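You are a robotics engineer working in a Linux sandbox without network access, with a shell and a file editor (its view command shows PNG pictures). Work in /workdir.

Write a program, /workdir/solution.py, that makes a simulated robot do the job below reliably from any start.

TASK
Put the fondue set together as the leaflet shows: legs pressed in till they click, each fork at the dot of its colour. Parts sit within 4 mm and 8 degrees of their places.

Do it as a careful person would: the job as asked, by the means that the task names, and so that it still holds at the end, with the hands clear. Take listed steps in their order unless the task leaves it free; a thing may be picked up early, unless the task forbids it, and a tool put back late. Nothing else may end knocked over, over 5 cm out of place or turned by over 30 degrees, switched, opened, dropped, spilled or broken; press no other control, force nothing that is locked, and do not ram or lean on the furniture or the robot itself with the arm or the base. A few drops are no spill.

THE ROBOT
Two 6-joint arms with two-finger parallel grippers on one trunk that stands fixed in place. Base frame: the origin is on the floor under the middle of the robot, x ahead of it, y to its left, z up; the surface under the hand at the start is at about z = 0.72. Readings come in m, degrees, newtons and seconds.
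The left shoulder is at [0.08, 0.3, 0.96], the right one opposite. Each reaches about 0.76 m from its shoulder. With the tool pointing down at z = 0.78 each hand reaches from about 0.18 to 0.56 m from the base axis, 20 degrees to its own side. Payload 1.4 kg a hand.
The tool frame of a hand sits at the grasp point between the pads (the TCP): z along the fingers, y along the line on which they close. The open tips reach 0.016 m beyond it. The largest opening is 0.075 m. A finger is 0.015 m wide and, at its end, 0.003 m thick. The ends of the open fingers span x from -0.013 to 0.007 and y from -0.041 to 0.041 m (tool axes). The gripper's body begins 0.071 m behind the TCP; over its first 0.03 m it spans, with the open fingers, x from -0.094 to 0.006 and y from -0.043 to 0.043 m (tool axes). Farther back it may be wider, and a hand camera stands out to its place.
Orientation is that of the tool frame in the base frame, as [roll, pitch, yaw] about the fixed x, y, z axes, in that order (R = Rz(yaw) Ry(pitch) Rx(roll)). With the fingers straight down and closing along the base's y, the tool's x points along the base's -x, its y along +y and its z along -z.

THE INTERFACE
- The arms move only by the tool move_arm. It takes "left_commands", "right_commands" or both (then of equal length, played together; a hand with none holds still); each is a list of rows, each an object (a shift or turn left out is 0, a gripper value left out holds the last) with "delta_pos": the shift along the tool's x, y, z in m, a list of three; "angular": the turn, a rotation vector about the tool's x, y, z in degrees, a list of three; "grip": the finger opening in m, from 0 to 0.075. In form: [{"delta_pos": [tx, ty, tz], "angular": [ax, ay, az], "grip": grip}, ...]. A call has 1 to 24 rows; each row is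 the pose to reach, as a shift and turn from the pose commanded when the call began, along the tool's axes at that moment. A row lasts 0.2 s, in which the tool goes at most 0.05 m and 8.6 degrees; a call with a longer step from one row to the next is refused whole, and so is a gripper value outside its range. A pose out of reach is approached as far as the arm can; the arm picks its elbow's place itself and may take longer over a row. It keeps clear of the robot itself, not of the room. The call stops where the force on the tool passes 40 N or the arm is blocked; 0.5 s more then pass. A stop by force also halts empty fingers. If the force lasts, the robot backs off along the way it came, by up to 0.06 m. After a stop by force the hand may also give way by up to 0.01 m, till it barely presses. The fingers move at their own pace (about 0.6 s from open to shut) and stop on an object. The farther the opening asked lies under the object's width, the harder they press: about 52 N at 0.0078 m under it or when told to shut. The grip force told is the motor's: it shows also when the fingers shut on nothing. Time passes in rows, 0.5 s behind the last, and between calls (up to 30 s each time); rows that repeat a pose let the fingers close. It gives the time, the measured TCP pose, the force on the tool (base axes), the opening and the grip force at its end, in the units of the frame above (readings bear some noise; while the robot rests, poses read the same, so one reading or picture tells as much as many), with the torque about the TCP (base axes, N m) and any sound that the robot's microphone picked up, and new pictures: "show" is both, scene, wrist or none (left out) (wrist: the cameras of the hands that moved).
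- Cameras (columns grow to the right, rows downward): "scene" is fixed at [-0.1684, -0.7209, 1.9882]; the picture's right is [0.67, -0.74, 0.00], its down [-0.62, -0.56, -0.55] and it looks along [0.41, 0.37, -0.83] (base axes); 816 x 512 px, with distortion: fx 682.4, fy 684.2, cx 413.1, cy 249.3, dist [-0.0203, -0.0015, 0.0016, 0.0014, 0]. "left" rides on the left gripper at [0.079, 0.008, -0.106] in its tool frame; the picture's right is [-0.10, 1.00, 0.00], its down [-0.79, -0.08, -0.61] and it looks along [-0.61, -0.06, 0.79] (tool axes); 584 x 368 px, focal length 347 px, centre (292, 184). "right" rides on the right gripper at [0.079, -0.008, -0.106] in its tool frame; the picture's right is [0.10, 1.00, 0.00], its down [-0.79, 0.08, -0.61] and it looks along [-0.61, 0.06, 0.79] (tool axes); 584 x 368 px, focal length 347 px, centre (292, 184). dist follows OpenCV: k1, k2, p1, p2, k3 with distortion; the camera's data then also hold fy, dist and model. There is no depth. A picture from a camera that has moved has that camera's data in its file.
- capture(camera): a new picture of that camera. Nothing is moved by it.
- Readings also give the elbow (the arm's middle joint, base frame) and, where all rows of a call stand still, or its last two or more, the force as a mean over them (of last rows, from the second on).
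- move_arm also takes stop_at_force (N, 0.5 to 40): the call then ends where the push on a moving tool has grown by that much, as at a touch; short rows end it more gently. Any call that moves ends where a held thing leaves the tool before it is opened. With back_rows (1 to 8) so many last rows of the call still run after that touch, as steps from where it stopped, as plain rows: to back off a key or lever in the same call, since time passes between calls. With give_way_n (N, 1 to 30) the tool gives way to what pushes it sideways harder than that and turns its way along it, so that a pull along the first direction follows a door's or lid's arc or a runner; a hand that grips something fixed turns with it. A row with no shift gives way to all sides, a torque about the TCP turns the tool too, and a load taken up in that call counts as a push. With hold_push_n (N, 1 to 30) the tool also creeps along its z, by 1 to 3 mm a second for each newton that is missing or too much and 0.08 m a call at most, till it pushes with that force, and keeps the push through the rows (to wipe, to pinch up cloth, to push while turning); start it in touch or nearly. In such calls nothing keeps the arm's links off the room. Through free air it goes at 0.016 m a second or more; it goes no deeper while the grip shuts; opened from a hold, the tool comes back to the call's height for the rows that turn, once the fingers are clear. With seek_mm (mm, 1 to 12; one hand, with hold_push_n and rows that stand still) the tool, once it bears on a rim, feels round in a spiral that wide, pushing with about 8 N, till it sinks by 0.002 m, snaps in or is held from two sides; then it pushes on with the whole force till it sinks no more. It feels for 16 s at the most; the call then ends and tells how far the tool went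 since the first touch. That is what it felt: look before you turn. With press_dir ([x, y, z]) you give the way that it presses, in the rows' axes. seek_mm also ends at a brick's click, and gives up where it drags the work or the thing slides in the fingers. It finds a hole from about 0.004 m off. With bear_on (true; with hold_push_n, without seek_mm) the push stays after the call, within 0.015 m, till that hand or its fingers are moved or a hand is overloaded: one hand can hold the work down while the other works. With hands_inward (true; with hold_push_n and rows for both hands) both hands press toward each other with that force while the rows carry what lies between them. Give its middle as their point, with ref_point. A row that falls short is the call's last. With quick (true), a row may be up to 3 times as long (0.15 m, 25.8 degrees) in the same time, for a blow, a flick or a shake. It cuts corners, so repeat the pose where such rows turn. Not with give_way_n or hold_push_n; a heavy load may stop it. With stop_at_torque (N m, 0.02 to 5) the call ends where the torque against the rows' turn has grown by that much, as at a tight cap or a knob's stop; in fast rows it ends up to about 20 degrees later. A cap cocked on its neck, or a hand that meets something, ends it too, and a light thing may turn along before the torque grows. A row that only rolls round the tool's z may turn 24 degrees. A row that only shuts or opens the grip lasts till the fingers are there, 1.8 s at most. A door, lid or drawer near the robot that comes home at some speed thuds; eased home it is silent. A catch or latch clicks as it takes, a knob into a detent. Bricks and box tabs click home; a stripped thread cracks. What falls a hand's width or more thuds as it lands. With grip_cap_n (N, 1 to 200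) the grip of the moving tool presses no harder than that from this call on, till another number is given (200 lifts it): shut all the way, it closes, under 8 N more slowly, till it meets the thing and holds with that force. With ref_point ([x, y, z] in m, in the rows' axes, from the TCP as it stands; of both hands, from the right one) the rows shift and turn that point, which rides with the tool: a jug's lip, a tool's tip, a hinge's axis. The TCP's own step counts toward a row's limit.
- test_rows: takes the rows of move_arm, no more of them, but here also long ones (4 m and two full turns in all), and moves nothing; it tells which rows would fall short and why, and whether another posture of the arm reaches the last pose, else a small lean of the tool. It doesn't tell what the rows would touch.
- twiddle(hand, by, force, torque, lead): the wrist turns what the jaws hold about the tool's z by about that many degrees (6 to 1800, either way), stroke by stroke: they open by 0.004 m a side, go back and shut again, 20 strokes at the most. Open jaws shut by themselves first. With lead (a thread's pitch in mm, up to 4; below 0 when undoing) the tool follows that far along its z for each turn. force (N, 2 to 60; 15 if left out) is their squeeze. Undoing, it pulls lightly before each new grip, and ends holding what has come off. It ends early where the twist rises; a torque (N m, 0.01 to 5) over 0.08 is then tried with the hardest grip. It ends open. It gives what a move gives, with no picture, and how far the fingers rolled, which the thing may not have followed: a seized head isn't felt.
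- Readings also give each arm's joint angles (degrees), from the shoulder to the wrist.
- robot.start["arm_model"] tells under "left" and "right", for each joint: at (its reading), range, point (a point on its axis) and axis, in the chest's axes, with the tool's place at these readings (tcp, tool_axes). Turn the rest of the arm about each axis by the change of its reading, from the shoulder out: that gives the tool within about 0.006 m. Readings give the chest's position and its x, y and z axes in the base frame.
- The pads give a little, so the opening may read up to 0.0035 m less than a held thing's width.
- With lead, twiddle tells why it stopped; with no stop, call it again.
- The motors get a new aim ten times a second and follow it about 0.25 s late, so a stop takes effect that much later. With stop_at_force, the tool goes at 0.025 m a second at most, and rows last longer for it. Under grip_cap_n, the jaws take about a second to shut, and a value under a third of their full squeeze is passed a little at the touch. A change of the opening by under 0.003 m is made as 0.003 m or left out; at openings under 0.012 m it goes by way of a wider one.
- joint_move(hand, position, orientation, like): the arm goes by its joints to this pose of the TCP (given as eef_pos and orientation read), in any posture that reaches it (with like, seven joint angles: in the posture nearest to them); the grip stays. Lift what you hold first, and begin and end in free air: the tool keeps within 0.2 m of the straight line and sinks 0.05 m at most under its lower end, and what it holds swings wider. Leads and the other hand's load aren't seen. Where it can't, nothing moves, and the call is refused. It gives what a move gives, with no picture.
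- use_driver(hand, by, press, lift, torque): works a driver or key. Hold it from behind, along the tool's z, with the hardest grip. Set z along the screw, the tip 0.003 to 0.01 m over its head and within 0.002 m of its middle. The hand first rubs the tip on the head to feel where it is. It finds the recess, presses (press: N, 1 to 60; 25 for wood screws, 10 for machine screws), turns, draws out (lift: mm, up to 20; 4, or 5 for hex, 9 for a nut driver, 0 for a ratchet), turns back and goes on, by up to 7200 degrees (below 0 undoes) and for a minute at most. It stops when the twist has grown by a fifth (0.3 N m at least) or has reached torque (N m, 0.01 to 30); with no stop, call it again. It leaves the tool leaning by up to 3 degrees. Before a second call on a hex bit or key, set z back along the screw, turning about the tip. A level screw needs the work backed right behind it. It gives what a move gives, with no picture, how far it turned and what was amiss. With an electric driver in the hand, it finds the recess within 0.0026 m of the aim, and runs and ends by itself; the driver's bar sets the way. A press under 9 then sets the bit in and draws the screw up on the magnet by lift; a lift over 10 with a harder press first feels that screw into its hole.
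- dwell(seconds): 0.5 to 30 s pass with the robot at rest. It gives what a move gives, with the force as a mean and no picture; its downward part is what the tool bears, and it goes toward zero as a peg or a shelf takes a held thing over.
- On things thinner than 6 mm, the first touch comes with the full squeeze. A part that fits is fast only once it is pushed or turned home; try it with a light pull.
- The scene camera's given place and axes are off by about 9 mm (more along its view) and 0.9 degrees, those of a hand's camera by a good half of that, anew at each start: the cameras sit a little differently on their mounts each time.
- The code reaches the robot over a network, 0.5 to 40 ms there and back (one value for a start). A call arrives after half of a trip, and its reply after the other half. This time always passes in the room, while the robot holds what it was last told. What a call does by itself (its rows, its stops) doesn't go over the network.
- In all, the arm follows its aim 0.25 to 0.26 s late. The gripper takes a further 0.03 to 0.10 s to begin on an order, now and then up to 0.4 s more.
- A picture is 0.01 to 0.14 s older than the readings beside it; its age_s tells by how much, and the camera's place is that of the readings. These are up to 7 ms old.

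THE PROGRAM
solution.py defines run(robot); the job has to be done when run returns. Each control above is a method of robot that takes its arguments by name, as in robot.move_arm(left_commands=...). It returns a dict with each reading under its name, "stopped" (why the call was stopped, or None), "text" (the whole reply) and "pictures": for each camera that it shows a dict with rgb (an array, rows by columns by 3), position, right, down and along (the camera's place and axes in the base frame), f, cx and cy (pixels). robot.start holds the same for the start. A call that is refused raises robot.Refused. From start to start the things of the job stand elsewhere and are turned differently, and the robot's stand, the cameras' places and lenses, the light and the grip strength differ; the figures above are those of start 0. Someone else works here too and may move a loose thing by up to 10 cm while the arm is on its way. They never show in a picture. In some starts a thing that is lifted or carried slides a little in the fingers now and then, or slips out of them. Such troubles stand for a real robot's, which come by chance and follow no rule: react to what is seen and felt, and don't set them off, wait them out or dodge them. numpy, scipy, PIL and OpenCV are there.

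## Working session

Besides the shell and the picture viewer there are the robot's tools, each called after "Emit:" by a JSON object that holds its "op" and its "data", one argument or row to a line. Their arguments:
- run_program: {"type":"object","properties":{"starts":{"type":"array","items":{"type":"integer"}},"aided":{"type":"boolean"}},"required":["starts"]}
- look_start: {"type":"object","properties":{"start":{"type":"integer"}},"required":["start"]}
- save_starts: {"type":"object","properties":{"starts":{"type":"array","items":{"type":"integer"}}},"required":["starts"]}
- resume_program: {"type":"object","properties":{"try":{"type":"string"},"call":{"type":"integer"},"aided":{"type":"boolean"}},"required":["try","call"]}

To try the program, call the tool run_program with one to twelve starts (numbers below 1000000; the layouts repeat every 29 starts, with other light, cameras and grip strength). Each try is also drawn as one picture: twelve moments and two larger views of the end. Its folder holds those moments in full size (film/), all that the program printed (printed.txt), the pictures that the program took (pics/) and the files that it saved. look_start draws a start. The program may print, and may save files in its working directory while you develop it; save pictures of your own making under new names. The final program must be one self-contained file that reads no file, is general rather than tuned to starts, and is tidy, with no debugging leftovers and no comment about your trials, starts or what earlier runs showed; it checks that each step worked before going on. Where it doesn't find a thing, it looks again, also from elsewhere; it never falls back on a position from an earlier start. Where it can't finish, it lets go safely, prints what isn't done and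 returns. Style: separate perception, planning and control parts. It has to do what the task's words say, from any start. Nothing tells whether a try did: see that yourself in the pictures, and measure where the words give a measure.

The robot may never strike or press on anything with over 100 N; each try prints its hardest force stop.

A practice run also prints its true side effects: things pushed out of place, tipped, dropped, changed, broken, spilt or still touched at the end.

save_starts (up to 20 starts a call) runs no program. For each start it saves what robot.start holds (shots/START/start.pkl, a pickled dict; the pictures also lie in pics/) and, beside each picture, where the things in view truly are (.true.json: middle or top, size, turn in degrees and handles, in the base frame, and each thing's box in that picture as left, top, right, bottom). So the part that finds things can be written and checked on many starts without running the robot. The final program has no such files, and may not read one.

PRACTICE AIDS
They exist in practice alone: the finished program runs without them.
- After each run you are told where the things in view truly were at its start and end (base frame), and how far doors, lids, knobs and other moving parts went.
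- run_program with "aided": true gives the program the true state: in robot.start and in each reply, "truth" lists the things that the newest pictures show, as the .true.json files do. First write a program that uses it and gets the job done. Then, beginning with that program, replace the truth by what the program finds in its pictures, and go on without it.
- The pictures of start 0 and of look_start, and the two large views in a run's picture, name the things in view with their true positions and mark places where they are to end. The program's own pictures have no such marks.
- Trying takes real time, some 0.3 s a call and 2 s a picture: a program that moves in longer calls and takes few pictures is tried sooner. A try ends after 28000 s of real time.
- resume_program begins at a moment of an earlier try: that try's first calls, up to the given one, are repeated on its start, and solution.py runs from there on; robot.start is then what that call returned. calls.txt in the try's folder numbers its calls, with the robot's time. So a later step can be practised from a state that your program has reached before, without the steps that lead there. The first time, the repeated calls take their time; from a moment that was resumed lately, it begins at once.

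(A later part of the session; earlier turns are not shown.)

```bash
cd /workdir; cat src/f_planning.py
```

```text
from c_models import *

# =============================================================================
# Planning: grips, paths and viewpoints that are in reach and touch nothing
# =============================================================================

SLACK = 2.5               # degrees that every joint keeps from its ends
FAR = 0.03                # clearances beyond this count as equal


def with_radius(points):
    return np.c_[points, np.zeros(len(points))]


class Room:
    """What an arm has to keep clear of."""

    def __init__(self, bodies, floor=TABLE):
        self.bodies, self.floor = [*bodies, TRUNK], floor
        self.backs = [inverse(body.pose) for body in self.bodies]
        corners = np.array([apply(body.pose, list(product(*body.shape.bounds.T))) for body in self.bodies])
        self.low, self.high = corners.min(1) - FAR, corners.max(1) + FAR

    def gaps(self, balls):
        """How far each ball (x, y, z, radius) is from everything."""
        points, radii = balls[..., :3].reshape(-1, 3), balls[..., 3].ravel()
        gaps = np.minimum(points[:, 2] - radii - self.floor, FAR)
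        low, high = points - radii[:, None], points + radii[:, None]
        for k in np.flatnonzero(((self.low < high.max(0)) & (self.high > low.min(0))).all(1)):
            near = np.flatnonzero(((self.low[k] < high) & (self.high[k] > low)).all(1))
            if len(near):
                found = self.bodies[k].shape.distance(apply(self.backs[k], points[near])) - radii[near]
                gaps[near] = np.minimum(gaps[near], found)
        return gaps.reshape(balls.shape[:-1])

    def clearance(self, side, tools, gap, load=None):
        """The least gap of hand, arm and load (points in the tool's frame) at each pose of the tool."""
        local = hand_balls(gap)
        if load is not None:
            local = np.vstack([local, with_radius(load)])
        hand = np.concatenate([apply(tools, local[:, :3]), np.tile(local[:, 3:], (len(tools), 1, 1))], -1)
        return self.gaps(np.concatenate([hand, arm_balls(side, solve(side, tools)[0])], 1)).min(1)


def posture_cost(q, slack):
    """How much a posture is disliked: near the joints' ends or the full stretch, or with a twisted wrist."""
    return 1.5 * np.exp(-slack / 7) + 0.3 * ((q[..., 4] - 90) / 40) ** 2 + 0.3 * (q[..., 5] / 80) ** 2


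def crowding(clearance, wanted):
    return 2 * max(0.0, 1 - clearance / wanted) ** 2


@dataclass
class Stop:
    """A hand at a part, taking it or leaving it."""
    cost: float
    tool: np.ndarray      # the tool's pose with the part at rest
    gap: float            # the opening with which the fingers pass the part
    away: np.ndarray      # the shift of the empty hand to where it is clear of the part
    lift: np.ndarray      # the shift of the full hand to where the part is free


class Station:
    """Finds how one hand can best work at a part that rests at a pose, for each of its grips."""

    def __init__(self, arm, kind, rest, bodies, stuck=0.0, opening=(0.02, 0.011), grips=None):
        self.arm, self.kind, self.rest, self.stuck, self.opening = arm, kind, rest, stuck, opening
        self.grips = grips or kind.grips
        self.room, self.crowded = Room(bodies), Room([*bodies, Body(kind.shape, rest)])
        self.tools = (rest @ pose(rot_z(kind.turns))) @ np.array([grip.tool for grip in self.grips])[:, None]
        centre = pose(attitude(bearing(rest[:3, 3] - SHOULDER[arm.side]), 30), rest[:3, 3])
        error = step_between(centre, arm.reading_for(centre))
        read = pose(turn(np.degrees(error[3:])) @ self.tools[..., :3, :3], self.tools[..., :3, 3] + error[:3])
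        q, slack = solve(arm.side, read)
        self.costs = np.where(slack > SLACK - 2, posture_cost(q, np.maximum(slack, 0)), np.inf)
        self.bounds, self.surcharges = self.costs.min(1), np.array([grip.cost for grip in self.grips], float)
        self.found = {}

    def best(self, index):
        """The cheapest Stop with this grip, or None."""
        if index not in self.found:
            best = None
            for k in np.argsort(self.costs[index]):
                if self.costs[index, k] >= (best.cost if best else np.inf):
                    break
                stop = self.check(self.grips[index], self.tools[index, k], self.costs[index, k])
                if stop and (not best or stop.cost < best.cost):
                    best = stop
            self.found[index] = best
        return self.found[index]

    def check(self, grip, tool, cost):
        side = self.arm.side
        gaps = [min(grip.width + extra, OPEN) for extra in self.opening]
        if self.room.clearance(side, tool[None], gaps[-1])[0] < MM or not self.arm.reaches(tool):
            return None
        inward = -heading(bearing(tool[:3, 3] - SHOULDER[side]))
        load = apply(inverse(grip.tool), self.kind.shape.skin)
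        if self.stuck:
            lifts = [self.rest[:3, 2] * (self.stuck + 0.008)]
        else:
            lifts = [UP * (0.032 if self.kind.name == "tin" else 0.025) + inward * back for back in (0, 0.015, -0.02, 0.035, -0.04)]
        lift, lift_cost = self.way_out(tool, lifts, lambda tools: min(
            self.room.clearance(side, tools, grip.width).min(), 2 * self.room.gaps(with_radius(apply(tools[-1], load))).min()))
        if lift is None:
            return None
        top = apply(self.rest, self.kind.shape.skin)[:, 2].max() - tool[2, 3] + 0.028
        ways = [unit(way) for way in (UP * 0.4 - tool[:3, 2], UP, -tool[:3, 2], UP + inward)]
        aways = [way * min(top / max(way[2], 0.1), 0.055 if way[2] < 0.95 else top) for way in ways]
        best = None
        for n, gap in enumerate(gaps):
            away, away_cost = self.way_out(tool, aways, lambda tools: min(
                self.room.clearance(side, tools, gap).min(), 3 * self.crowded.clearance(side, tools, gap).min()))
            if away is not None and (not best or cost + lift_cost + away_cost + 0.3 * n < best.cost):
                best = Stop(cost + lift_cost + away_cost + 0.3 * n, tool, gap, away, lift)
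                if away_cost < 0.3:
                    break
        return best

    def way_out(self, tool, shifts, clearance_of):
        """The best of these shifts of the tool, and its cost."""
        best = None, np.inf
        for n, shift in enumerate(shifts):
            if 0.15 * n < best[1] and self.arm.reaches(shifted(tool, shift)):
                clearance = clearance_of(shifted(tool, np.linspace(0, 1, 3 + int(norm(shift) / 0.02))[:, None] * shift))
                if clearance > MM and 0.15 * n + crowding(clearance, 0.006) < best[1]:
                    best = shift, 0.15 * n + crowding(clearance, 0.006)
        return best


@dataclass
class Transfer:
    """One hand takes a part and sets it down elsewhere."""
    cost: float
    side: str
    grip: Grip
    take: Stop
    leave: Stop
    rest: np.ndarray      # where the part is to come to rest


def best_transfer(sources, targets, limit=np.inf):
    """The cheapest Transfer under the limit between Stations, which are given for each hand."""
    options = sorted((source.surcharges[k] + source.bounds[k] + target.bounds[k], n, k)
                     for n, (source, target) in enumerate(zip(sources, targets))
                     for k in range(len(source.bounds)))
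    best = None
    for bound, n, k in options:
        if bound >= (best.cost if best else limit):
            break
        take = sources[n].best(k)
        leave = take and targets[n].best(k)
        if leave:
            cost = sources[n].surcharges[k] + take.cost + leave.cost
            if cost < (best.cost if best else limit):
                best = Transfer(cost, sources[n].arm.side, sources[n].grips[k], take, leave, targets[n].rest)
    return best


def seat_station(arm, seat, bodies, grips=None):
    return Station(arm, seat.kind, seat.pose, bodies, seat.clear, (0.014, 0.008), grips)


class Planner:
    """Chooses which hand brings which part where."""

    EASY = 3.0            # a transfer that costs more is not made if there is a better way
    RELAY = 1.5           # what it costs to put a part down and take it up again

    def __init__(self, arms, scene):
        self.arms, self.scene = list(arms), scene
        self.tried = []           # the part, hand and grip of each transfer so far; a second try had better differ

    def sources(self, part, *gone):
        """How each hand can take a part where it lies, once some other things are gone."""
        stations = [Station(arm, part.kind, part.pose, self.scene.obstacles(part, *gone), part.stuck) for arm in self.arms]
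        for station, (moved, side, grip) in product(stations, self.tried):
            if moved is part and side == station.arm.side:
                station.surcharges += [0.1 + 0.4 * (apart(grip.tool, g.tool)[1] < 8) for g in station.grips]
        return stations

    def effort(self, part, *gone):
        """What it costs to take a part at all."""
        sources = self.sources(part, *gone)
        transfer = best_transfer(sources, sources, 4 * self.EASY)
        return (transfer.cost + transfer.grip.cost) / 2 if transfer else np.inf

    def direct(self, seats):
        """The part for the first of these seats, chosen so that the others can follow, and its Transfer or None."""
        parts = [seats[0].wants] if seats[0].wants else self.scene.loose(seats[0].kind.name)
        sources, transfers = [self.sources(part) for part in parts], []
        for n, seat in enumerate(seats[:len(parts)]):
            bodies = self.scene.obstacles(*parts) + [Body(seat.kind.shape, earlier.pose) for earlier in seats[:n]]
            targets = [seat_station(arm, seat, bodies) for arm in self.arms]
            transfers.append([best_transfer(source, targets) for source in sources])
        costs = [[min(transfer.cost if transfer else np.inf, 2 * self.EASY) for transfer in row] for row in transfers]
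        k = linear_sum_assignment(costs)[1][0]
        return parts[k], transfers[0][k]

    def between(self, part, rest):
        """The Transfer of a part to a pose on bare ground, or None."""
        return best_transfer(self.sources(part), [Station(arm, part.kind, rest, self.scene.obstacles(part)) for arm in self.arms])

    def parking_places(self, part, near, avoid=()):
        """Poses in which a part can rest for a while on bare, level ground; roomy ones near a point first."""
        scene, kind = self.scene, part.kind
        spots = lattice((0.18, 0.42, 0), 0.03) + (0.43, scene.base.place[1] + 0.03, 0)
        spots[:, 2] = scene.ground(spots)
        room = Room([*scene.things(part), *avoid], -np.inf)
        if kind.is_rod or tilt_of(part.pose) > 135:
            ways = [rot_z(yaw) @ rot_y(90) for yaw in range(0, 360, 45)]
        else:
            ways = rot_z([0] if len(kind.turns) == len(ROUND) else np.arange(0, 360 / len(kind.turns), 40))
        places = []
        for R in ways:
            poses = np.array([kind.resting(R, spot) for spot in spots])
            skins = apply(poses, kind.shape.skin[::max(1, len(kind.shape.skin) // 40)])
            under = scene.ground((spots[:, None] + 1.25 * (skins - spots[:, None])).reshape(-1, 3)).reshape(len(spots), -1)
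            space = room.gaps(np.insert(skins, 3, 0.035, axis=2)).min(1) + 0.035
            on_table = TABLE_TOP.distance(apply(inverse(scene.rack.pose), spots)) <= 0
            worth = np.where((np.ptp(under, axis=1) < MM) & (space > 0.012) & on_table,
                             space - 0.1 * norm(spots - near, axis=1), -np.inf)
            for _ in range(max(2, 8 // len(ways))):
                k = worth.argmax()
                if np.isfinite(worth[k]):
                    places.append((worth[k], poses[k]))
                worth[norm(spots - spots[k], axis=1) < 0.08] = -np.inf
        return [T for _, T in sorted(places, key=lambda place: -place[0])]

    def relay(self, part, seat=None, limit=np.inf, avoid=()):
        """The Transfer to a parking place, chosen so that the part can well go on from there to its seat; or None."""
        sources, bodies, best = self.sources(part), self.scene.obstacles(part), None
        targets = seat and [seat_station(arm, seat, bodies) for arm in self.arms]
        for T in self.parking_places(part, (part.middle + self.scene.base.place) / 2, avoid):
            middles = [Station(arm, part.kind, T, bodies) for arm in self.arms]
            first = best_transfer(sources, middles, limit)
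            second = first and best_transfer(middles, targets or middles, limit - first.cost)
            if second:
                best, limit = first, first.cost + second.cost - 0.3
        return best

    def blocker(self, part):
        """The loose part, if any, that keeps the hands from this one."""
        neighbours = [body for body in self.scene.loose() if body is not part and not body.stuck
                      and norm(body.middle - part.middle) < 0.15 + body.shape.radius]
        efforts = [self.effort(part, body) for body in neighbours]
        return neighbours[np.argmin(efforts)] if min(efforts, default=np.inf) < self.EASY else None

    def haul(self, goal):
        """The arm, and its tool's pose on the base, that can best drag the base to a pose by a socket or a leg."""
        scene, options = self.scene, []
        way = np.array([between(scene.base.pose, goal, share) for share in np.linspace(0, 1, 6)])
        room, rest = Room(scene.obstacles()), Room(scene.things(*scene.assembly()), -np.inf)
        gaps = rest.gaps(np.insert(apply(way, BASE.skin), 3, 0, axis=2)).min(1)
        if gaps.min() < min(0.008, gaps[0] - MM):
            return None
        for at, tilt, azimuth in product(SOCKETS, (10, 25, 40), range(0, 360, 15)):
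            has_leg = any(part.seat and part.seat.at[:2] == at for part in scene.named("leg"))
            hold = pinch((*at, BOARD + (40 if has_leg else 3.5)), azimuth, tilt, 8)
            for arm in self.arms:
                q, slack = solve(arm.side, way @ hold)
                if slack.min() > 3 * SLACK:
                    lever = np.cross(scene.base.pose[:3, :2] @ at * MM, unit(goal[:3, 3] - scene.base.place))[2]
                    options.append((posture_cost(q, slack).max() + 10 * abs(lever) + has_leg, arm, hold))
        for _, arm, hold in sorted(options, key=lambda option: option[0]):
            approach = scene.base.pose @ hold @ pose(p=np.linspace((0, 0, 0), (0, 0, -0.04), 4))
            if (room.clearance(arm.side, approach, 0.04).min() > 0.003 and all(map(arm.reaches, way @ hold))
                    and rest.clearance(arm.side, way @ hold, 0.04).min() > 0.008):
                return arm, hold
        return None

    def base_aside(self, part, *gone):
        """The nearest pose to which the base can be dragged so that the hands get at a part, or None."""
        scene, start, best = self.scene, self.scene.base.pose, (2 * self.EASY, None)
        shifts = lattice((0.12, 0.06, 0), (0.02, 0.03, 1))
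        for shift in sorted(shifts[shifts[:, 0] <= 0], key=norm)[1:]:
            if 15 * norm(shift) + 0.5 < best[0] and self.haul(shifted(start, shift)):
                scene.move_base(shifted(start, shift))
                best = min(best, (self.effort(part, *gone) + 15 * norm(shift), scene.base.pose), key=lambda b: b[0])
                scene.move_base(start)
        return best[1]


def detours(side, start, goal):
    """Joint angles through which a way from one pose to another might lead."""
    poses = []
    middle = forward(side, (solve(side, start)[0] + solve(side, goal)[0]) / 2)[0]
    for T in (start, goal, middle):
        inward = -heading(bearing(T[:3, 3] - SHOULDER[side]))
        poses += [shifted(T, UP * up + inward * back) for up in (0.025, 0.06, 0.11, 0.17) for back in (0, 0.04, 0.11)]
        poses += [shifted(T, UP * up - inward * 0.05) for up in (0.04, 0.11, 0.17)]
        poses += [shifted(T, -T[:3, 2] * back) for back in (0.04, 0.09)]
        poses += [pose(attitude(bearing(-inward), 30), SHOULDER[side] - inward * out + UP * 0.07) for out in (0.33, 0.45)]
    q, slack = solve(side, np.array(poses))
    return q[slack > SLACK]


def creep_out(arm, tool, room, gap, load):
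    """Joint angles along a chain of short steps that leads from a tight spot up into the open."""
    dice, chain, reading = np.random.default_rng(0), [], arm.reading_for(tool)
    for _ in range(9):
        shifts, turns = dice.normal(0, 0.013, (150, 3)) + UP * 0.012, Rotation.from_rotvec(dice.normal(0, 0.05, (150, 3)))
        q, slack = solve(arm.side, pose(turns.as_matrix() @ reading[:3, :3], reading[:3, 3] + shifts))
        tools = pose(turns.as_matrix() @ tool[:3, :3], tool[:3, 3] + shifts)[slack > SLACK][:50]
        if not len(tools):
            break
        k = np.argmax(0.03 * np.log(np.clip(room.clearance(arm.side, tools, gap, load), 1e-5, 0.022)) + tools[:, 2, 3])
        chain.append(q[slack > SLACK][k])
        tool, reading = tools[k], forward(arm.side, chain[-1])[0]
    return np.reshape(chain, (-1, 6))


class Roadmap:
    """Postures of an arm, the first two being the ends of a way, and the search for that way among them."""

    def __init__(self, arm, q, room, gap, load, cruise):
        self.side, self.q, self.room, self.gap, self.load, self.cruise = arm.side, q, room, gap, load, cruise
        nodes = forward(arm.side, q)[0]
        self.ends, self.own = nodes[:2], arm.own
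        self.errors = np.array([step_between(T, arm.truth_for(T)) for T in nodes])
        self.at_ends = room.clearance(arm.side, np.array([arm.truth_for(T) for T in self.ends]), gap, load)
        self.own_at_ends = min(self.own.clearance(arm.side, self.ends, gap).min() - MM, 0.004)
        self.lengths = norm(nodes[:, None, :3, 3] - nodes[:, :3, 3], axis=2) + 0.0015 * np.abs(q[:, None] - q).max(2)

    def is_clear(self, a, b, margin):
        """Whether a leg keeps the margin and the cruising height; near the ends it may be tighter and lower."""
        share = np.linspace(0, 1, 3 + int(self.lengths[a, b] / 0.018))[:, None]
        read = forward(self.side, self.q[a] + (self.q[b] - self.q[a]) * share)[0]
        error = self.errors[a] + (self.errors[b] - self.errors[a]) * share
        tools = pose(Rotation.from_rotvec(error[:, 3:]).as_matrix() @ read[:, :3, :3], read[:, :3, 3] + error[:, :3])
        offsets = read[:, None, :3, 3] - self.ends[:, :3, 3]
        lowest = self.ends[:, 2, 3] + self.errors[:2, 2] + 0.6 * norm(offsets[..., :2], axis=2) - 0.008
        needed = np.minimum(self.at_ends * 0.7, self.at_ends - MM) + 0.2 * norm(offsets, axis=2) * margin / 0.02
        return ((tools[:, 2, 3] >= np.minimum(lowest.min(1), self.cruise)).all()
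                and (self.room.clearance(self.side, tools, self.gap, self.load) >= np.minimum(needed.min(1), margin)).all()
                and (self.own.clearance(self.side, read, self.gap) >= self.own_at_ends).all())

    def search(self, margin):
        """The postures at the corners of the shortest clear way, or None."""
        costs, passed = self.lengths + 0.05, set()
        for _ in range(300):
            before = dijkstra(costs, indices=1, return_predecessors=True)[1]
            if before[0] < 0:
                break
            way = [0]
            while way[-1] != 1:
                way.append(before[way[-1]])
            for a, b in sorted(set(zip(way, way[1:])) - passed, key=min):
                if not self.is_clear(a, b, margin):
                    costs[a, b] = costs[b, a] = 0
                    break
                passed.add((a, b))
            else:
                return self.q[way]
        return None


def route(arm, goal, room, gap, load=None, cruise=0.81):
    """The joint angles at the corners of a clear way to a pose of the tool, or None."""
    ends = np.array([arm.reading, arm.reading_for(goal)])
    q = np.vstack([solve(arm.side, ends)[0], detours(arm.side, *ends)])
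    for margin, is_tight in ((0.02, False), (0.014, True), (0.009, False), (0.005, False)):
        if is_tight:
            q = np.vstack([q, *(creep_out(arm, T, room, gap, load) for T in (arm.tool, goal))])
        tools = np.array([arm.truth_for(T) for T in forward(arm.side, q)[0]])
        clearances = room.clearance(arm.side, tools, gap, load)
        free = clearances >= min(0.7 * clearances[:2].min(), clearances[:2].min() - MM, margin)
        corners = Roadmap(arm, q[free], room, gap, load, cruise).search(margin)
        if corners is not None:
            return corners
    return None


SIGHT = unit(np.array([-0.42, 0, 0.907]))     # the middle of what the fingers leave free, in the tool's axes


def viewpoints(arm, points, room, distance, direction, screens=()):
    """Poses from which the hand's camera sees most of some points, about from this distance and in this direction."""
    side, target = arm.side, points.mean(0)
    out = bearing(target - SHOULDER[side])
    swing, tilt, far = np.array(list(product(range(-70, 71, 10), range(-30, 71, 10), (0.85, 1, 1.2, 1.45, 1.8)))).T
    R = attitude(out + swing, tilt)
    cameras = target - R @ SIGHT * (distance * far)[:, None]
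    tools = pose(R, cameras - R @ arm.mount[:3, 3])
    q, slack = solve(side, tools)
    costs = posture_cost(q, np.maximum(slack, 0)) + 12 * np.log(far) ** 2 + 12 * (1 - R @ SIGHT @ unit(direction))
    found = []
    for k in np.argsort(costs):
        if len(found) >= 3 and costs[k] > sorted(found)[2][0]:
            break
        if slack[k] > SLACK + 3 and room.clearance(side, tools[k:k + 1], arm.gap)[0] > 0.02 and arm.reaches(tools[k]):
            hidden = np.zeros(len(points), bool)
            for body in screens:
                back = inverse(body.pose)
                hidden |= body.shape.hides(apply(back, cameras[k]), apply(back, points))
            if not hidden.all():
                found.append((costs[k] + 8 * hidden.mean(), k))
    return [tools[k] for _, k in sorted(found)[:3]]


def looking(azimuth, slant):
    """The direction of a look that slants from straight down toward the azimuth."""
    return heading(azimuth) * np.sin(np.radians(slant)) - UP * np.cos(np.radians(slant))
```

```bash
cd /workdir; cat src/g_control.py src/h_eyes.py
```

```text
from f_planning import *

# =============================================================================
# Control: moving the arms by what their readings tell
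# =============================================================================


class Trouble(Exception):
    """A step went wrong; the job looks at how things stand and tries again."""


class Lost(Trouble):
    """A thing is not where it was thought to be."""

    def __init__(self, thing, why):
        super().__init__(why)
        self.thing = thing


class Link:
    """The robot and the last thing that it told."""

    def __init__(self, robot):
        self.robot, self.reply = robot, robot.start
        self.clicks = 0           # how many clicks have been heard

    def move(self, **arguments):
        """Moves an arm. Returns why it stopped short, or None."""
        try:
            self.reply = self.robot.move_arm(**arguments)
        except self.robot.Refused as refusal:
            raise Trouble(f"a move was refused: {refusal}") from refusal
        self.clicks += bool(re.search("heard.*(snap|click)", self.reply["text"]))
        return self.reply["stopped"] or ("out of reach" if "out of reach" in self.reply["text"] else None)


class Arm:
    """One arm. Its methods take true poses of the tool and turn them into commands."""

    BACKLASH = np.array([0.04, 0.16, 0.08, 0.22, 0.25, 0.25])     # degrees by which friction holds each joint back

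    def __init__(self, link, side):
        self.link, self.side = link, side
        self.calibration = Calibration(side)
        self.bias = np.zeros(6)           # what the last picture showed the calibration to be off by here
        self.command = self.reading
        self.aim = self.joints            # where the command holds the joints, but for the scatter of each move
        self.drag = np.zeros(6)           # how far friction now holds them back
        self.own = Room([KEEP_OUT], -np.inf)
        self.wood = np.zeros(3)           # the tint that the table has for this hand's camera
        self.claims = []                  # poses to which the tool is about to go, for the other arm to leave free
        self.part = self.held = None      # what the fingers hold, and its pose in the tool's frame
        self.width = 0.0                  # its width between the pads

    def told(self, name):
        return self.link.reply[f"{self.side}_{name}"]

    @property
    def reading(self):
        return pose(Rotation.from_euler("xyz", self.told("orientation"), degrees=True).as_matrix(), self.told("eef_pos"))

    @property
    def joints(self):
        return solve(self.side, self.reading)[0]

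    @property
    def tool(self):
        return self.truth_for(self.reading)

    @property
    def gap(self):
        return self.told("finger_gap")

    @property
    def force(self):
        return np.array(self.told("force"))

    @property
    def mount(self):
        return self.calibration.mount

    def body(self, margin=0.0):
        return arm_body(self.side, self.reading, self.tool, self.gap, margin)

    def space(self):
        """The bodies that the other arm has to keep clear of."""
        return [self.body(0.015), *(arm_body(self.side, self.reading_for(T), T, self.gap, 0.01) for T in self.claims)]

    def truth_for(self, reading):
        return nudged(self.calibration.truth(reading), self.bias)

    def reading_for(self, tool):
        return self.calibration.reading(nudged(tool, -self.bias))

    def reaches(self, tool):
        reading = self.reading_for(tool)
        return solve(self.side, reading)[1] > SLACK and (
            reading[0, 3] > 0.33 or self.own.clearance(self.side, reading[None], 0.05)[0] > 0.002)

    @property
    def grasp(self):
        """The Grip that the fingers have on what they hold."""
        return Grip(inverse(self.held), self.width, 0.0)

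    def hold(self, part):
        """Notes that a part, or none, rides with the tool from now on."""
        self.part, self.held = part, part and inverse(self.tool) @ part.pose

    def set_bias(self, bias, carry=True):
        self.bias = bias
        if self.part and carry:
            self.part.pose = self.tool @ self.held

    def play(self, commands, grip=None, **options):
        """Sends commanded poses, one a row. Returns why the arm stopped short, or None."""
        stopped = None
        for q in np.diff(solve(self.side, np.array([self.command, *commands]))[0], axis=0):
            drag = np.clip(self.drag + q, -self.BACKLASH, self.BACKLASH)
            self.aim, self.drag = self.aim + q - drag + self.drag, drag
        for first in range(0, len(commands), 24):
            steps = inverse(self.command) @ np.array(commands[first:first + 24])
            rows = [{"delta_pos": step[:3, 3].tolist(), "angular": turn_of(step[:3, :3]).tolist()} for step in steps]
            if grip is not None:
                rows = [dict(row, grip=float(np.clip(grip, 0, OPEN))) for row in rows]
            stopped = self.link.move(**{f"{self.side}_commands": rows}, **options)
            self.command = self.reading if stopped else pose(commands[first:first + 24][-1][:3, :3], self.reading[:3, 3])
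            if stopped:
                break
        surprise = apart(forward(self.side, self.aim)[0], self.reading)[0]
        self.aim += (self.joints - self.aim) * (1.0 if stopped or options else np.clip(surprise / 0.004, 0.35, 1))
        self.set_bias(self.bias)
        if self.part and ("left the tool" in (stopped or "") or self.gap < self.width - 0.005):
            part = self.part
            self.hold(None)
            raise Lost(part, f"the {part.name} slipped out of the fingers")
        return stopped

    def slide(self, tool, pace=0.012, onward=None, **options):
        """Moves straight to a pose nearby, so many metres a row, allowing for the joints' friction.

        With onward, the friction is then taken up for a move in that direction, which will so keep its line.
        """
        q = solve(self.side, self.reading_for(tool))[0]
        free = solve(self.side, self.command)[0] - self.drag + q - self.aim
        goal = forward(self.side, free + np.where(np.abs(q - self.aim) > 0.04, self.BACKLASH * np.sign(q - self.aim), self.drag))[0]
        shares = eased(max(apart(self.command, goal)[0] / pace, np.abs(q - self.aim).max() / 3))
        commands = [between(self.command, goal, share) for share in shares]
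        if onward is not None:
            ahead = solve(self.side, self.reading_for(shifted(tool, onward * 0.006)))[0] - q
            commands += [goal, forward(self.side, free + np.clip(ahead, -self.BACKLASH, self.BACKLASH))[0]]
        return self.play(commands, **options)

    def settle(self, tool, tolerance, levers=np.zeros((1, 3)), tries=3, onward=None):
        """Corrects the command till some points that ride with the tool are where this pose puts them."""
        force = self.force
        for n in range(tries):
            miss = norm((apply(tool, levers) - apply(self.tool, levers)) * (1, 1, 0.4), axis=1).max()
            if miss < tolerance and (n or onward is None) or norm(self.force - force) > 11 or self.slide(tool, onward=onward):
                return

    def follow(self, tool, stretch=0.03, **options):
        """Moves straight to a pose, getting back on the line after each stretch."""
        start = self.tool
        count = 1 + int(apart(start, tool)[0] / stretch)
        for n in range(count):
            stopped = self.slide(between(start, tool, (n + 1) / count), **options)
            if stopped:
                raise Trouble(f"the {self.side} hand was stopped: {stopped}")

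    def press(self, force, rows, path=()):
        """Creeps down till the tool pushes with this force, then keeps that push along a path of the tool."""
        steps = [self.command @ inverse(self.reading_for(path[0])) @ self.reading_for(tool) for tool in path]
        return self.play([self.command] * rows + steps, hold_push_n=force, press_dir=(-UP @ self.tool[:3, :3]).tolist())

    def travel(self, corners, pace=0.035):
        """Moves by the joints through these corners."""
        for a, b in zip(corners, corners[1:]):
            path = forward(self.side, np.linspace(a, b, 25))[0]
            rows = max(max(distance / pace, angle / (pace * 190)) for distance, angle in map(apart, path, path[1:])) * 24
            shares = eased(max(rows, np.abs(b - a).max() / 8))[:, None]
            start = solve(self.side, self.command)[0]
            stopped = self.play(list(forward(self.side, start + (b - start) * shares)[0]))
            if stopped:
                raise Trouble(f"the {self.side} arm stopped on its way: {stopped}")

    def grip(self, gap, **options):
        return self.play([self.command], gap, **options)


def eased(rows):
    """Shares of a way, one a row, for a move that takes so many rows at full speed and starts and ends gently."""
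    count = int(np.ceil(rows + (2.0 if rows > 1 else 0.0 if rows > 0 else 1.0)))
    speeds = np.minimum(np.minimum(np.arange(count), np.arange(count)[::-1]) + 1, 3)
    return np.cumsum(speeds) / speeds.sum()
from e_perception import *
from g_control import *

# =============================================================================
# Control: going places and looking at things
# =============================================================================

TALL, SMALL = 0.945, 0.785        # heights that nothing on the table, and no loose part but the pot, reaches
SWEEPS = [[("left", 0.33, 0.43, 0, 15, 0.36), ("left", 0.5, 0.42, 0, 30, 0.36), ("left", 0.7, 0.38, 0, 45, 0.36),
           ("left", 0.7, 0.18, 0, 45, 0.36), ("left", 0.68, 0, 0, 50, 0.36), ("right", 0.68, -0.02, 0, 42, 0.36),
           ("right", 0.66, -0.24, 0, 40, 0.36), ("right", 0.5, -0.44, 0, 30, 0.36), ("right", 0.33, -0.48, 0, 20, 0.36)],
          [("right", 0.3, -0.53, -20, 15, 0.3), ("right", 0.45, -0.53, 10, 25, 0.3), ("right", 0.21, -0.3, -50, 15, 0.25),
           ("right", 0.21, -0.05, 20, 25, 0.25), ("right", 0.66, -0.1, 0, 30, 0.27), ("left", 0.7, 0.05, 0, 40, 0.27),
           ("left", 0.21, 0.15, -20, 25, 0.25), ("left", 0.22, 0.3, -50, 15, 0.25)]]
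CIRCLES = [[(True, 0, 20, 0.3), (True, 45, 40, 0.3), (True, -45, 40, 0.3)],
           [(False, 0, 45, 0.3), (False, 30, 30, 0.3), (True, 0, 55, 0.36), (True, 0, 0, 0.24)]]


class Explorer:
    """Moves the arms round what is known of the table, and keeps that knowledge fresh."""

    def __init__(self, robot):
        self.robot, self.link, self.scene = robot, Link(robot), Scene()
        self.arms = {side: Arm(self.link, side) for side in SIDES}

    def room(self, arm):
        """What an arm has to keep clear of; while things are missing, it keeps above them."""
        missing = self.scene.missing()
        floor = TALL if not self.scene.rack else 0.82 if KINDS["pot"] in missing else SMALL if missing else TABLE
        return Room([*self.scene.obstacles(arm.part), *self.arms[other(arm.side)].space()], floor)

    def go(self, arm, tool):
        """Brings the tool to a pose by a clear way."""
        if apart(arm.tool, tool)[0] > 0.08:
            arm.set_bias(np.zeros(6))
        load = arm.part and apply(arm.held, arm.part.shape.skin)
        cruise = 0.775 + arm.tool[2, 3] - arm.part.skin[:, 2].min() if arm.part else 0.81
        corners = route(arm, tool, self.room(arm), arm.gap, load, cruise)
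        if corners is None:
            raise Trouble(f"no clear way for the {arm.side} arm")
        arm.travel(corners, 0.025 if arm.part else 0.035)

    def rest(self, arm):
        """Takes an arm up and out to its own side."""
        out = -30 * SIGN[arm.side]
        tool = pose(attitude(out, 20), SHOULDER[arm.side] + heading(out) * 0.3 + UP * 0.07)
        if apart(arm.tool, tool)[0] > 0.03:
            self.go(arm, tool)

    def make_way(self, arm):
        """Takes the other arm out of this one's way."""
        try:
            self.rest(self.arms[other(arm.side)])
        except Trouble:
            self.rest(arm)
            self.rest(self.arms[other(arm.side)])

    def snap(self, arm, picture=None):
        """A view from a hand's camera, placed by the calibrated readings."""
        picture = picture or self.robot.capture(camera=arm.side)["pictures"][arm.side]
        camera, neighbour = arm.tool @ arm.mount, self.arms[other(arm.side)].body()
        view = View(picture, camera, [(hand_solid(arm.gap), inverse(arm.mount), 1.2 * MM), (TRUNK.shape, inverse(camera), 0),
                                      (neighbour.shape, inverse(camera) @ neighbour.pose, 2 * MM)], arm.wood)
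        view.tag = (self.robot.count, arm.side)  # dev
        return view

    def aim(self, arm, target, distance, direction, *without):
        """Points a hand's camera at a spot, or at some points. Returns whether it could."""
        screens = [*self.scene.things(*without), self.arms[other(arm.side)].body()] if self.scene.rack else ()
        for tool in viewpoints(arm, np.atleast_2d(target), self.room(arm), distance, direction, screens):
            try:
                self.go(arm, tool)
                return True
            except Trouble:
                continue
        return False

    def sight_base(self, arm, view):
        """Adds to an arm's calibration from a view of the base."""
        covariance = orient(view, [self.scene.base], 0.04)
        if covariance is not None:
            arm.calibration.note(arm.reading, view.pose, covariance)
            learn([a.calibration for a in self.arms.values()], self.scene.base)

    def calibrate(self):
        """Finds the base, and from views of it the errors of both arms. Returns the views."""
        left, right = self.arms["left"], self.arms["right"]
        for arm in (left, right):
            arm.calibration.mount = find_mount(arm.side, self.robot.start["pictures"][arm.side], arm.gap)
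        views = [(arm, arm.reading, self.snap(arm, self.robot.start["pictures"][arm.side])) for arm in (left, right)]
        view = views[-1][2]
        for y, swing in ((-0.1, 0), (0.0, 20), (-0.2, -20), (0.1, 0), (-0.1, 30), (None, None)):
            self.scene.base = find_base(view)
            if self.scene.base or y is None:
                break
            self.aim(right, np.array([0.43, y, MAT]), 0.42, looking(25 + swing, 35))
            view = self.snap(right)
        if not self.scene.base:
            raise Trouble("the base is not to be seen")
        self.sight_base(right, view)
        for arm in (right, left):
            self.make_way(arm)
            wishes = [(0, 0, 0, 35), (20, 0, 40, 45), (20, 0, -40, 45), (60, 0, 0, 65), (-50, 70, -15, 15),
                      (-50, -70, 20, 25), (40, 60, 20, 55), (40, -60, -20, 55), (0, 0, 15, 25), (0, 0, -15, 50)]
            for x, y, swing, slant in wishes:
                target = apply(self.scene.base.pose, np.array([x, y, BOARD]) * MM)
                out = bearing(target - SHOULDER[arm.side])
                if len(arm.calibration.sightings) < 7 and self.aim(arm, target, 0.34, looking(out + swing, slant)):
                    views.append((arm, arm.reading, self.snap(arm)))
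                    self.sight_base(arm, views[-1][2])
            if len(arm.calibration.sightings) < 4:
                raise Trouble(f"the {arm.side} camera does not make out the base")
        for arm in (left, right):
            arm.wood = table_tint([view for owner, _, view in views if owner is arm], self.scene.base)
        for arm, reading, view in views:
            view.pose, view.wood = arm.truth_for(reading) @ arm.mount, arm.wood
        return [view for _, _, view in views]

    def sweep(self, spots):
        """Views of spots on the table: rows of the side that looks, x, y from the base, swing, slant and distance."""
        views = []
        for side, x, y, swing, slant, distance in spots:
            arm, target = self.arms[side], np.array([x, self.scene.base.place[1] + y, MAT])
            self.make_way(arm)
            if self.aim(arm, target, distance, looking(bearing(target - SHOULDER[side]) + swing, slant)):
                views.append(self.snap(arm))
        return views

    def circle(self, points, looks):
        """Views of some points: rows of whether the nearer hand looks, swing, slant and distance."""
        middle, views = points.mean(0), []
        far, near = sorted(self.arms.values(), key=lambda arm: -norm(middle - SHOULDER[arm.side]))
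        for is_near, swing, slant, distance in looks:
            arm = near if is_near else far
            self.make_way(arm)
            if self.aim(arm, points, distance, looking(bearing(middle - SHOULDER[arm.side]) + swing, slant)):
                views.append(self.snap(arm))
        return views

    def search(self, part, poses):
        """Finds a part again: from several sides where it was last seen, then all over the table."""
        scene, views = self.scene, []
        spot = np.r_[part.middle[:2], scene.ground([part.middle])] + lattice((0.04, 0.04, 0), 0.04)
        scene.parts.remove(part)
        try:
            for n, looks in enumerate(CIRCLES + SWEEPS):
                views += self.circle(spot, looks) if n < len(CIRCLES) else self.sweep(looks)
                share, T = find_again(views, scene, part.kind, [part.pose, *poses])
                shot('search', views[-6:], [part.at(T)] if share else [], scene.things())  # dev
                if share > (LIKELY if n else SURE):
                    part.pose = T
                    log('FOUND', part.name, share, part.place / MM, tilt_of(part.pose))  # dev
                    return
            raise Trouble(f"the {part.name} is nowhere to be seen")
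        finally:
            scene.parts.append(part)

    def relocate_base(self):
        """Finds the base again after it has been moved."""
        scene, views = self.scene, []
        for looks in CIRCLES:
            views += self.circle(scene.base.middle[None], [(*look[:3], 0.4) for look in looks])
            T = find_fixture(views, scene.things(*scene.assembly()), BASE, scene.base.pose, (0.09, 0.09), 30)
            if T is not None:
                log('BASE moved', (T[:3, 3] - scene.base.place) / MM)  # dev
                scene.move_base(T)
                return
        raise Trouble("the base is not to be seen")

    def survey(self):
        """Finds everything, looking into more corners as long as something is missing."""
        views = self.calibrate()
        for spots in SWEEPS:
            views += self.sweep(spots)
            if not self.scene.rack:
                find_fixtures(views, self.scene)
            if self.scene.rack:
                find_parts(views, self.scene)
            if not self.scene.missing():
                shot('survey', views, self.scene.things())  # dev
                return
        shot('survey', views, self.scene.things())  # dev
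        raise Trouble(f"not to be seen: {', '.join(kind.name for kind in self.scene.missing())}")
```

```bash
cd /workdir; cat src/i_hands.py
```

```text
from h_eyes import *

# =============================================================================
# Control: taking a part, setting it down, and fitting it into its place
# =============================================================================

HOVER = 0.0025            # how far over the lip of its place a part is lined up
SPOTS = lattice((0.0036, 0.0036, 0), 0.0003)      # where its place may truly be, from where the cameras put it
SEEN = 0.35               # the share of a part's edges that shows if it is where it is thought to be


class Worker(Explorer):
    """Handles one part at a time."""

    def look(self, arm):
        """A view from a hand's camera. Where it shows the base, that corrects what is thought of the arm."""
        scene, view = self.scene, self.snap(arm)
        expected, anchors = view.pose, scene.assembly()
        if orient(view, anchors, 0.006, scene.things()) is None:
            if support([view], scene.base, scene.things())[1] < 120:
                return view
            shot('nobase', [view], anchors, scene.things())  # dev
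            if orient(view, anchors, 0.025, scene.things()) is None:
                raise Lost(scene.base, "the base is not where it was")
            log('BASE shifted', ((expected @ inverse(view.pose) @ scene.base.pose)[:3, 3] - scene.base.place) / MM)  # dev
            seen_at = scene.base.pose
            scene.move_base(expected @ inverse(view.pose) @ seen_at)
            view.pose = scene.base.pose @ inverse(seen_at) @ view.pose
        arm.set_bias(step_between(arm.calibration.truth(arm.reading), view.pose @ inverse(arm.mount)))
        return view

    def inspect(self, arm, part, reach):
        """Finds anew, with a hand's camera, a part that lies in front of the fingers."""
        by_base = BASE.distance(apply(inverse(self.scene.base.pose), [part.middle]))[0] < 0.05
        view, before = self.look(arm) if by_base else self.snap(arm), part.pose
        share = track([view], part, self.scene.things(), (reach, reach, 0.004), 1 if part.stuck else 8)
        log('inspect', part.name, share, 'moved', (part.place - before[:3, 3]) / MM, 'tilt', tilt_of(part.pose), 'bias', arm.bias[:3] / MM)  # dev
        shot('inspect', [view], [part, self.scene.base], self.scene.things())  # dev
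        if share is not None and share < 0.4:
            part.pose = before
            raise Lost(part, f"the {part.name} is not where it was")

    def approach(self, part, transfer):
        """Brings the open hand over a part and looks at it. Returns whether the part lies as the plan has it."""
        arm, stop, before = self.arms[transfer.side], transfer.take, part.pose
        self.make_way(arm)
        arm.grip(stop.gap)
        self.go(arm, shifted(stop.tool, stop.away))
        self.inspect(arm, part, 0.01)
        stop.tool = part.pose @ inverse(before) @ stop.tool
        return apart(before, part.pose)[0] < 0.003 and before[:3, 2] @ part.pose[:3, 2] > np.cos(np.radians(3))

    def take(self, part, transfer):
        """Goes down to a part, grips it and lifts it free."""
        arm, stop = self.arms[transfer.side], transfer.take
        hold = inverse(part.pose) @ stop.tool
        try:
            arm.settle(shifted(stop.tool, stop.away), 0.002, tries=2)
            arm.follow(shifted(stop.tool, unit(stop.away) * 0.008))
            self.inspect(arm, part, 0.004)
            arm.settle(part.pose @ hold, MM)
            log('at grip', (arm.tool[:3, 3] - (part.pose @ hold)[:3, 3]) / MM, arm.force)  # dev
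            arm.grip(0)
            log('gap', arm.gap / MM, transfer.grip.width / MM, arm.told('grip_force'), arm.force)  # dev
            if not -0.005 < arm.gap - transfer.grip.width < 0.003:
                raise Trouble(f"the fingers did not close on the {part.name}")
        except Trouble as trouble:
            arm.grip(stop.gap)
            arm.slide(shifted(stop.tool, stop.away))
            raise Lost(part, str(trouble)) from trouble
        part.origin, arm.width = part.pose, min(transfer.grip.width, arm.gap + 0.002)
        arm.hold(part)
        arm.held[1, 3] -= (arm.held @ hold)[1, 3]
        arm.follow(shifted(arm.tool, stop.lift))
        self.measure(arm, [self.snap(arm)])

    def measure(self, arm, views, bearers=()):
        """Finds how the held part sits in the fingers, and where the parts that are to bear it stand.

        Returns whether the views agree that it is in the fingers.
        """
        part, things, before = arm.part, self.scene.things(), arm.held
        for reach, angles, needed in ((0.006, (-12, -6, 6, 12), SEEN), (0.014, range(-48, 49, 8), LIKELY)):
            part.pose = arm.tool @ arm.held
            share = track(views, part, things, reach, 3, [arm.tool @ pose(rot_y(angle)) @ arm.held for angle in angles])
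            if share is None or share > needed:
                break
        is_seen = share is not None and share > needed
        if not is_seen:
            part.pose = arm.tool @ arm.held
        else:
            priors = {part: (part.pose, spread(2, 2)), **{body: (body.pose, spread((1, 1, 0.7), 0.7)) for body in bearers}}
            if len(views) > 1:
                priors.update({view: (view.pose, spread(1.5, 0.3)) for view in views})
            fit(list(product(views, [part, self.scene.base, *bearers])), priors, things, (1.5, 1, 1))
            arm.set_bias(step_between(arm.calibration.truth(arm.reading), views[0].pose @ inverse(arm.mount)), False)
            arm.hold(part)
        log('measure', len(views), share, 'slid', (arm.held - before)[:3, 3] / MM, turn_of(arm.held[:3, :3] @ before[:3, :3].T), 'bias', arm.bias[:3] / MM, 'gap', arm.gap / MM)  # dev
        shot('measure', views, [part, self.scene.base, *bearers], things)  # dev
        return is_seen or share is None

    def let_go(self, arm, stop):
        arm.hold(None)
        arm.grip(stop.gap)
        arm.slide(shifted(arm.tool, stop.away / 3))
        arm.follow(shifted(arm.tool, stop.away * 2 / 3))

    def set_down(self, arm, places):
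        """Sets the held part down at the first of these poses that its grip allows."""
        part, bodies = arm.part, self.scene.obstacles(arm.part)
        stops = (Station(arm, part.kind, raised(T, height), bodies, grips=[arm.grasp]).best(0)
                 for height in (0, 0.01, 0.025) for T in places)
        stop = next(filter(None, stops), None)
        if not stop:
            raise Trouble(f"there is no place to put the {part.name} down")
        rest = stop.tool @ arm.held
        log('set down', part.name, rest[:3, 3] / MM, tilt_of(rest))  # dev
        self.make_way(arm)
        self.go(arm, shifted(stop.tool, stop.lift))
        self.measure(arm, [self.snap(arm)])
        arm.follow(raised(rest, 0.005) @ inverse(arm.held))
        arm.press(3, 9)
        self.let_go(arm, stop)
        middle = Body(part.shape, rest).middle
        part.pose = part.kind.resting(rest[:3, :3], np.r_[middle[:2], self.scene.ground([middle])])
        self.inspect(arm, part, 0.01)

    def deliver(self, arm, seat):
        """Sets the held part in its place, lets go and backs off."""
        part = arm.part
        stop = seat_station(arm, seat, self.scene.obstacles(part), [arm.grasp]).best(0)
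        if not stop:
            raise Trouble(f"the {part.name} cannot be put in as it sits in the fingers")
        fitting = FITTINGS.get(part.name, Fitting)(self, arm, seat, stop)
        self.make_way(arm)
        self.go(arm, fitting.goal(seat.clear + 0.008))
        arm.claims = [stop.tool, shifted(stop.tool, stop.away)]
        try:
            fitting.put_in()
            self.let_go(arm, stop)
        except Trouble:
            if arm.part:
                fitting.withdraw(seat.clear + 0.008)
            raise
        finally:
            arm.claims = []
        if not fitting.is_home():
            raise Lost(part, f"the {part.name} did not stay in its place")
        part.seat = seat

    def drag_base(self, arm, hold, goal):
        """Pinches the base, the tool's pose on it being hold, and slides it to a pose."""
        base, back = self.scene.base, pose(p=(0, 0, -0.04))
        self.make_way(arm)
        arm.grip(0.04)
        self.go(arm, base.pose @ hold @ back)
        self.look(arm)
        arm.follow(base.pose @ hold)
        arm.settle(base.pose @ hold, MM)
        arm.grip(0)
        hold = inverse(base.pose) @ arm.tool
        try:
            if arm.gap < 0.008:
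                raise Trouble("the fingers did not close on the base")
            arm.follow(goal @ hold, 0.015, pace=0.005)
        finally:
            log('dragged', (arm.tool[:3, 3] - (goal @ hold)[:3, 3]) / MM, arm.force, arm.gap / MM)  # dev
            self.scene.move_base(arm.tool @ inverse(hold))
            arm.grip(0.04)
            arm.slide(arm.tool @ back)
        self.look(arm)


class Fitting:
    """One hand puts a part into its place while the other one's camera watches."""

    ATTEMPTS = 6

    def __init__(self, worker, arm, seat, stop):
        self.worker, self.arm, self.seat, self.part, self.kind = worker, arm, seat, arm.part, seat.kind
        self.eye, self.watching = worker.arms[other(arm.side)], False
        self.spin = inverse(seat.pose) @ stop.tool @ arm.held
        self.bearers = [] if seat.bearer is seat.base else [seat.bearer]
        self.foot = UP * (self.kind.shape.bounds[0, 2] + MM)
        self.levers = self.foot[None]         # the points of the part that have to be lined up
        self.spot, self.chances = np.zeros(3), np.exp(-0.5 * (norm(SPOTS, axis=1) / 0.0012) ** 2)

    def goal(self, height):
        """The tool's pose with the part so high over its place."""
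        return raised(self.seat.pose @ self.spin, height) @ inverse(self.arm.held)

    def hover(self):
        """The tool's pose with the part just over the lip of its place, at the spot that is to be tried next."""
        return shifted(self.goal(self.kind.depth + HOVER), self.spot)

    def rule_out(self, offset):
        """Notes that the part did not go in at this offset, and picks the likeliest spot that is left."""
        play = self.kind.play
        self.chances *= 1 - 0.85 * np.exp(-(norm(SPOTS[:, :2] - offset[:2], axis=1) / play) ** 4)
        fits = np.exp(-norm(SPOTS[:, None] - SPOTS, axis=2) ** 2 / (play ** 2 + (0.7 * MM) ** 2))
        self.spot = SPOTS[(fits @ self.chances).argmax()]

    @property
    def offset(self):
        """From its place to the part's lower end."""
        return apply(self.part.pose, self.foot) - apply(self.seat.pose, self.foot)

    def watch(self, swing=0, slant=50):
        """Points the free hand's camera at where the part meets its place. Returns whether it could."""
        skin = self.part.skin
        rim = skin[skin[:, 2] < skin[:, 2].min() + (0.06 if self.kind.name == "fork" else 0.008)]
        rim = rim[::max(1, len(rim) // 12)]
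        points = np.vstack([rim, rim - UP * (self.offset[2] - self.kind.depth)])
        direction = looking(bearing(points.mean(0) - SHOULDER[self.eye.side]) + swing, slant)
        moved = self.worker.aim(self.eye, points, 0.17 + 0.6 * np.ptp(rim[:, 0]), direction, self.part, self.seat.bearer)
        self.watching |= moved
        return moved

    def views(self):
        return [self.worker.look(arm) for arm in (self.arm, self.eye)[:1 + self.watching]]

    def measure(self):
        return self.worker.measure(self.arm, self.views(), self.bearers)

    def settle(self, tool, tolerance, tries):
        self.arm.settle(tool, tolerance, apply(self.arm.held, self.levers), tries, -UP)

    def withdraw(self, height):
        """Draws the part straight up till it is so high over its place."""
        if self.offset[2] < height:
            self.arm.follow(raised(self.arm.tool, height - self.offset[2]))

    def line_up(self, attempt):
        """Brings the part just over the lip of its place, by what the cameras show."""
        for n in range(3):
            if not (self.measure() or self.watch(30 * (-1) ** attempt) and self.measure()):
                raise Trouble(f"the {self.part.name} is not to be seen in the fingers")
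            miss = norm(self.offset[:2] - self.spot[:2])
            log('hover', self.offset / MM, 'tilt', tilt_of(self.part.pose), 'yaw', wrap(yaw_of(self.part.pose) - yaw_of(self.seat.pose @ self.spin)))  # dev
            if miss > 0.003:
                self.arm.slide(self.goal(max(self.offset[2], self.kind.depth + 0.005)))
            self.settle(self.hover(), 0.15 * MM + 0.3 * self.kind.play, 4)
            log('settled', self.offset / MM, 'tilt', tilt_of(self.part.pose), self.arm.force)  # dev
            if (n or attempt) and miss < 0.003:
                return

    def is_in(self):
        """Whether the part, under a light push, has sunk below the lip of its place."""
        return self.offset[2] < self.kind.depth - min(0.005, 0.5 * self.kind.depth + 0.0012)

    def enter(self, attempt):
        """Lets the part down at one spot after another, the likeliest first. Returns whether it went in."""
        for n in range(2 + attempt):
            if n:
                self.withdraw(self.kind.depth + HOVER + MM)
                self.settle(self.hover(), 0.7 * MM, 2)
            self.arm.press(4, 8)
            log('pecked', self.offset / MM, 'tilt', tilt_of(self.part.pose), self.arm.force)  # dev
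            if self.is_in():
                return True
            self.rule_out(self.offset)
        return False

    def lower(self):
        """Takes a part that is past the lip all the way down. Returns whether it is seen to be there."""
        if self.offset[2] > 0.0005:
            self.arm.press(4, 6 + int(self.offset[2] / 0.0016))
            log('pressed', self.offset / MM, 'tilt', tilt_of(self.part.pose), self.arm.force)  # dev
        is_seen = self.measure()
        log('down', self.offset / MM, 'tilt', tilt_of(self.part.pose))  # dev
        return is_seen and self.offset[2] < 0.0025 and norm(self.offset[:2]) < 0.006

    def put_in(self):
        self.watch()
        for attempt in range(self.ATTEMPTS):
            self.line_up(attempt)
            if self.enter(attempt) and self.lower():
                return
            self.withdraw(self.kind.depth + HOVER + 0.003)
        raise Trouble(f"the {self.part.name} does not go into its place")

    def is_home(self):
        """Whether the part, let go, is seen to sit in its place."""
        views, scene = self.views(), self.worker.scene
        left_at, self.part.pose = self.part.pose, self.seat.pose @ self.spin
        share = track(views, self.part, scene.things(), 0.006, 3, [left_at])
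        log('PLACED', self.part.name, share, self.offset / MM, 'tilt', tilt_of(self.part.pose), 'yaw', wrap(yaw_of(self.part.pose) - yaw_of(self.seat.pose)))  # dev
        shot('placed', views, [self.part, scene.base, *self.bearers], scene.things())  # dev
        return share is None or share > SEEN and self.seat.holds(self.part.pose)


class CoverFitting(Fitting):
    """The cover fits too closely to be let down level."""

    ATTEMPTS, LEAN, OUT, DRAW = 8, 8.0, 0.0025, 0.004

    def enter(self, attempt):
        """Lets one side down outside the burner's rim, draws it against the rim, and levels the cover."""
        arm = self.arm
        way = unit(arm.tool[:3, 1] * (1, 1, 0)) * (-1) ** attempt
        level = self.goal(self.kind.depth + HOVER) @ arm.held

        def tool(aside, lean):
            return nudged(level, np.r_[way * aside, np.cross(UP, way) * np.radians(lean)]) @ inverse(arm.held)

        self.settle(tool(self.OUT, self.LEAN), 0.7 * MM, 3)
        arm.press(3, 4, [*(tool(aside, self.LEAN) for aside in np.linspace(self.OUT, -self.DRAW, 7)),
                         *(tool(-self.DRAW, lean) for lean in np.linspace(self.LEAN, 0, 7)),
                         *(tool(aside, 0) for aside in np.linspace(-self.DRAW, 0, 6))])
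        log('hooked', self.offset / MM, 'tilt', tilt_of(self.part.pose), arm.force)  # dev
        return self.is_in()


class LegFitting(Fitting):
    """A leg is home only once it has clicked."""

    def __init__(self, worker, *arguments):
        super().__init__(worker, *arguments)
        self.clicks = worker.link.clicks

    def lower(self):
        self.arm.press(4, 6 + max(0, int(self.offset[2] / 0.0016)))
        for force in (26, 34):
            if self.worker.link.clicks == self.clicks and self.offset[2] < 0.006:
                self.arm.press(force, 10)
                log('clicked', force, self.offset / MM, 'tilt', tilt_of(self.part.pose), self.arm.force, re.findall('heard.*', self.arm.link.reply['text']))  # dev
        return self.worker.link.clicks > self.clicks


class ForkFitting(Fitting):
    """A fork's tip is out of its own hand's sight, so the other hand looks at it from two sides."""

    ATTEMPTS = 14

    def __init__(self, *arguments):
        super().__init__(*arguments)
        self.swings = [-45 * SIGN[self.eye.side], 25 * SIGN[self.eye.side]]

    def watch(self, swing=0, slant=60):
        self.swings.reverse()
        return super().watch(swing + self.swings[0], slant)

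    def measure(self):
        views = self.views()
        if self.watch():
            views.append(self.worker.look(self.eye))
        return self.worker.measure(self.arm, views)

    def enter(self, attempt):
        """Lets the fork down once: a push turns it in the fingers, so it has to be looked at before the next."""
        offset = self.offset
        self.arm.press(2.5, 8)
        log('pecked', self.offset / MM, 'tilt', tilt_of(self.part.pose), self.arm.force)  # dev
        if not self.is_in():
            self.rule_out(offset)
        return self.is_in()

    def lower(self):
        self.arm.follow(raised(self.arm.tool, self.kind.depth - 0.025 - self.offset[2]))
        is_seen = self.measure()
        mouth = self.seat.pose[:3, 3] - self.part.place
        log('in hole', is_seen, np.cross(mouth, self.part.pose[:3, 2]) / MM, 'tilt', tilt_of(self.part.pose))  # dev
        if not is_seen or norm(np.cross(mouth, self.part.pose[:3, 2])) > 0.005:
            return False
        self.arm.follow(self.goal(0.004))
        self.arm.press(3, 8)
        is_seen = self.worker.measure(self.arm, self.views())
        log('down', self.offset / MM, 'tilt', tilt_of(self.part.pose))  # dev
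        return is_seen and norm(self.part.place - self.seat.pose[:3, 3]) < 0.008


class RingFitting(Fitting):
    """The ring's three eyes have to go over the legs' pins at once."""

    def __init__(self, worker, *arguments):
        super().__init__(worker, *arguments)
        self.bearers = worker.scene.named("leg")
        self.levers = np.insert(np.subtract(SOCKETS, CENTRE) * MM, 2, 0, axis=1)


FITTINGS = {"cover": CoverFitting, "leg": LegFitting, "fork": ForkFitting, "ring": RingFitting}
```

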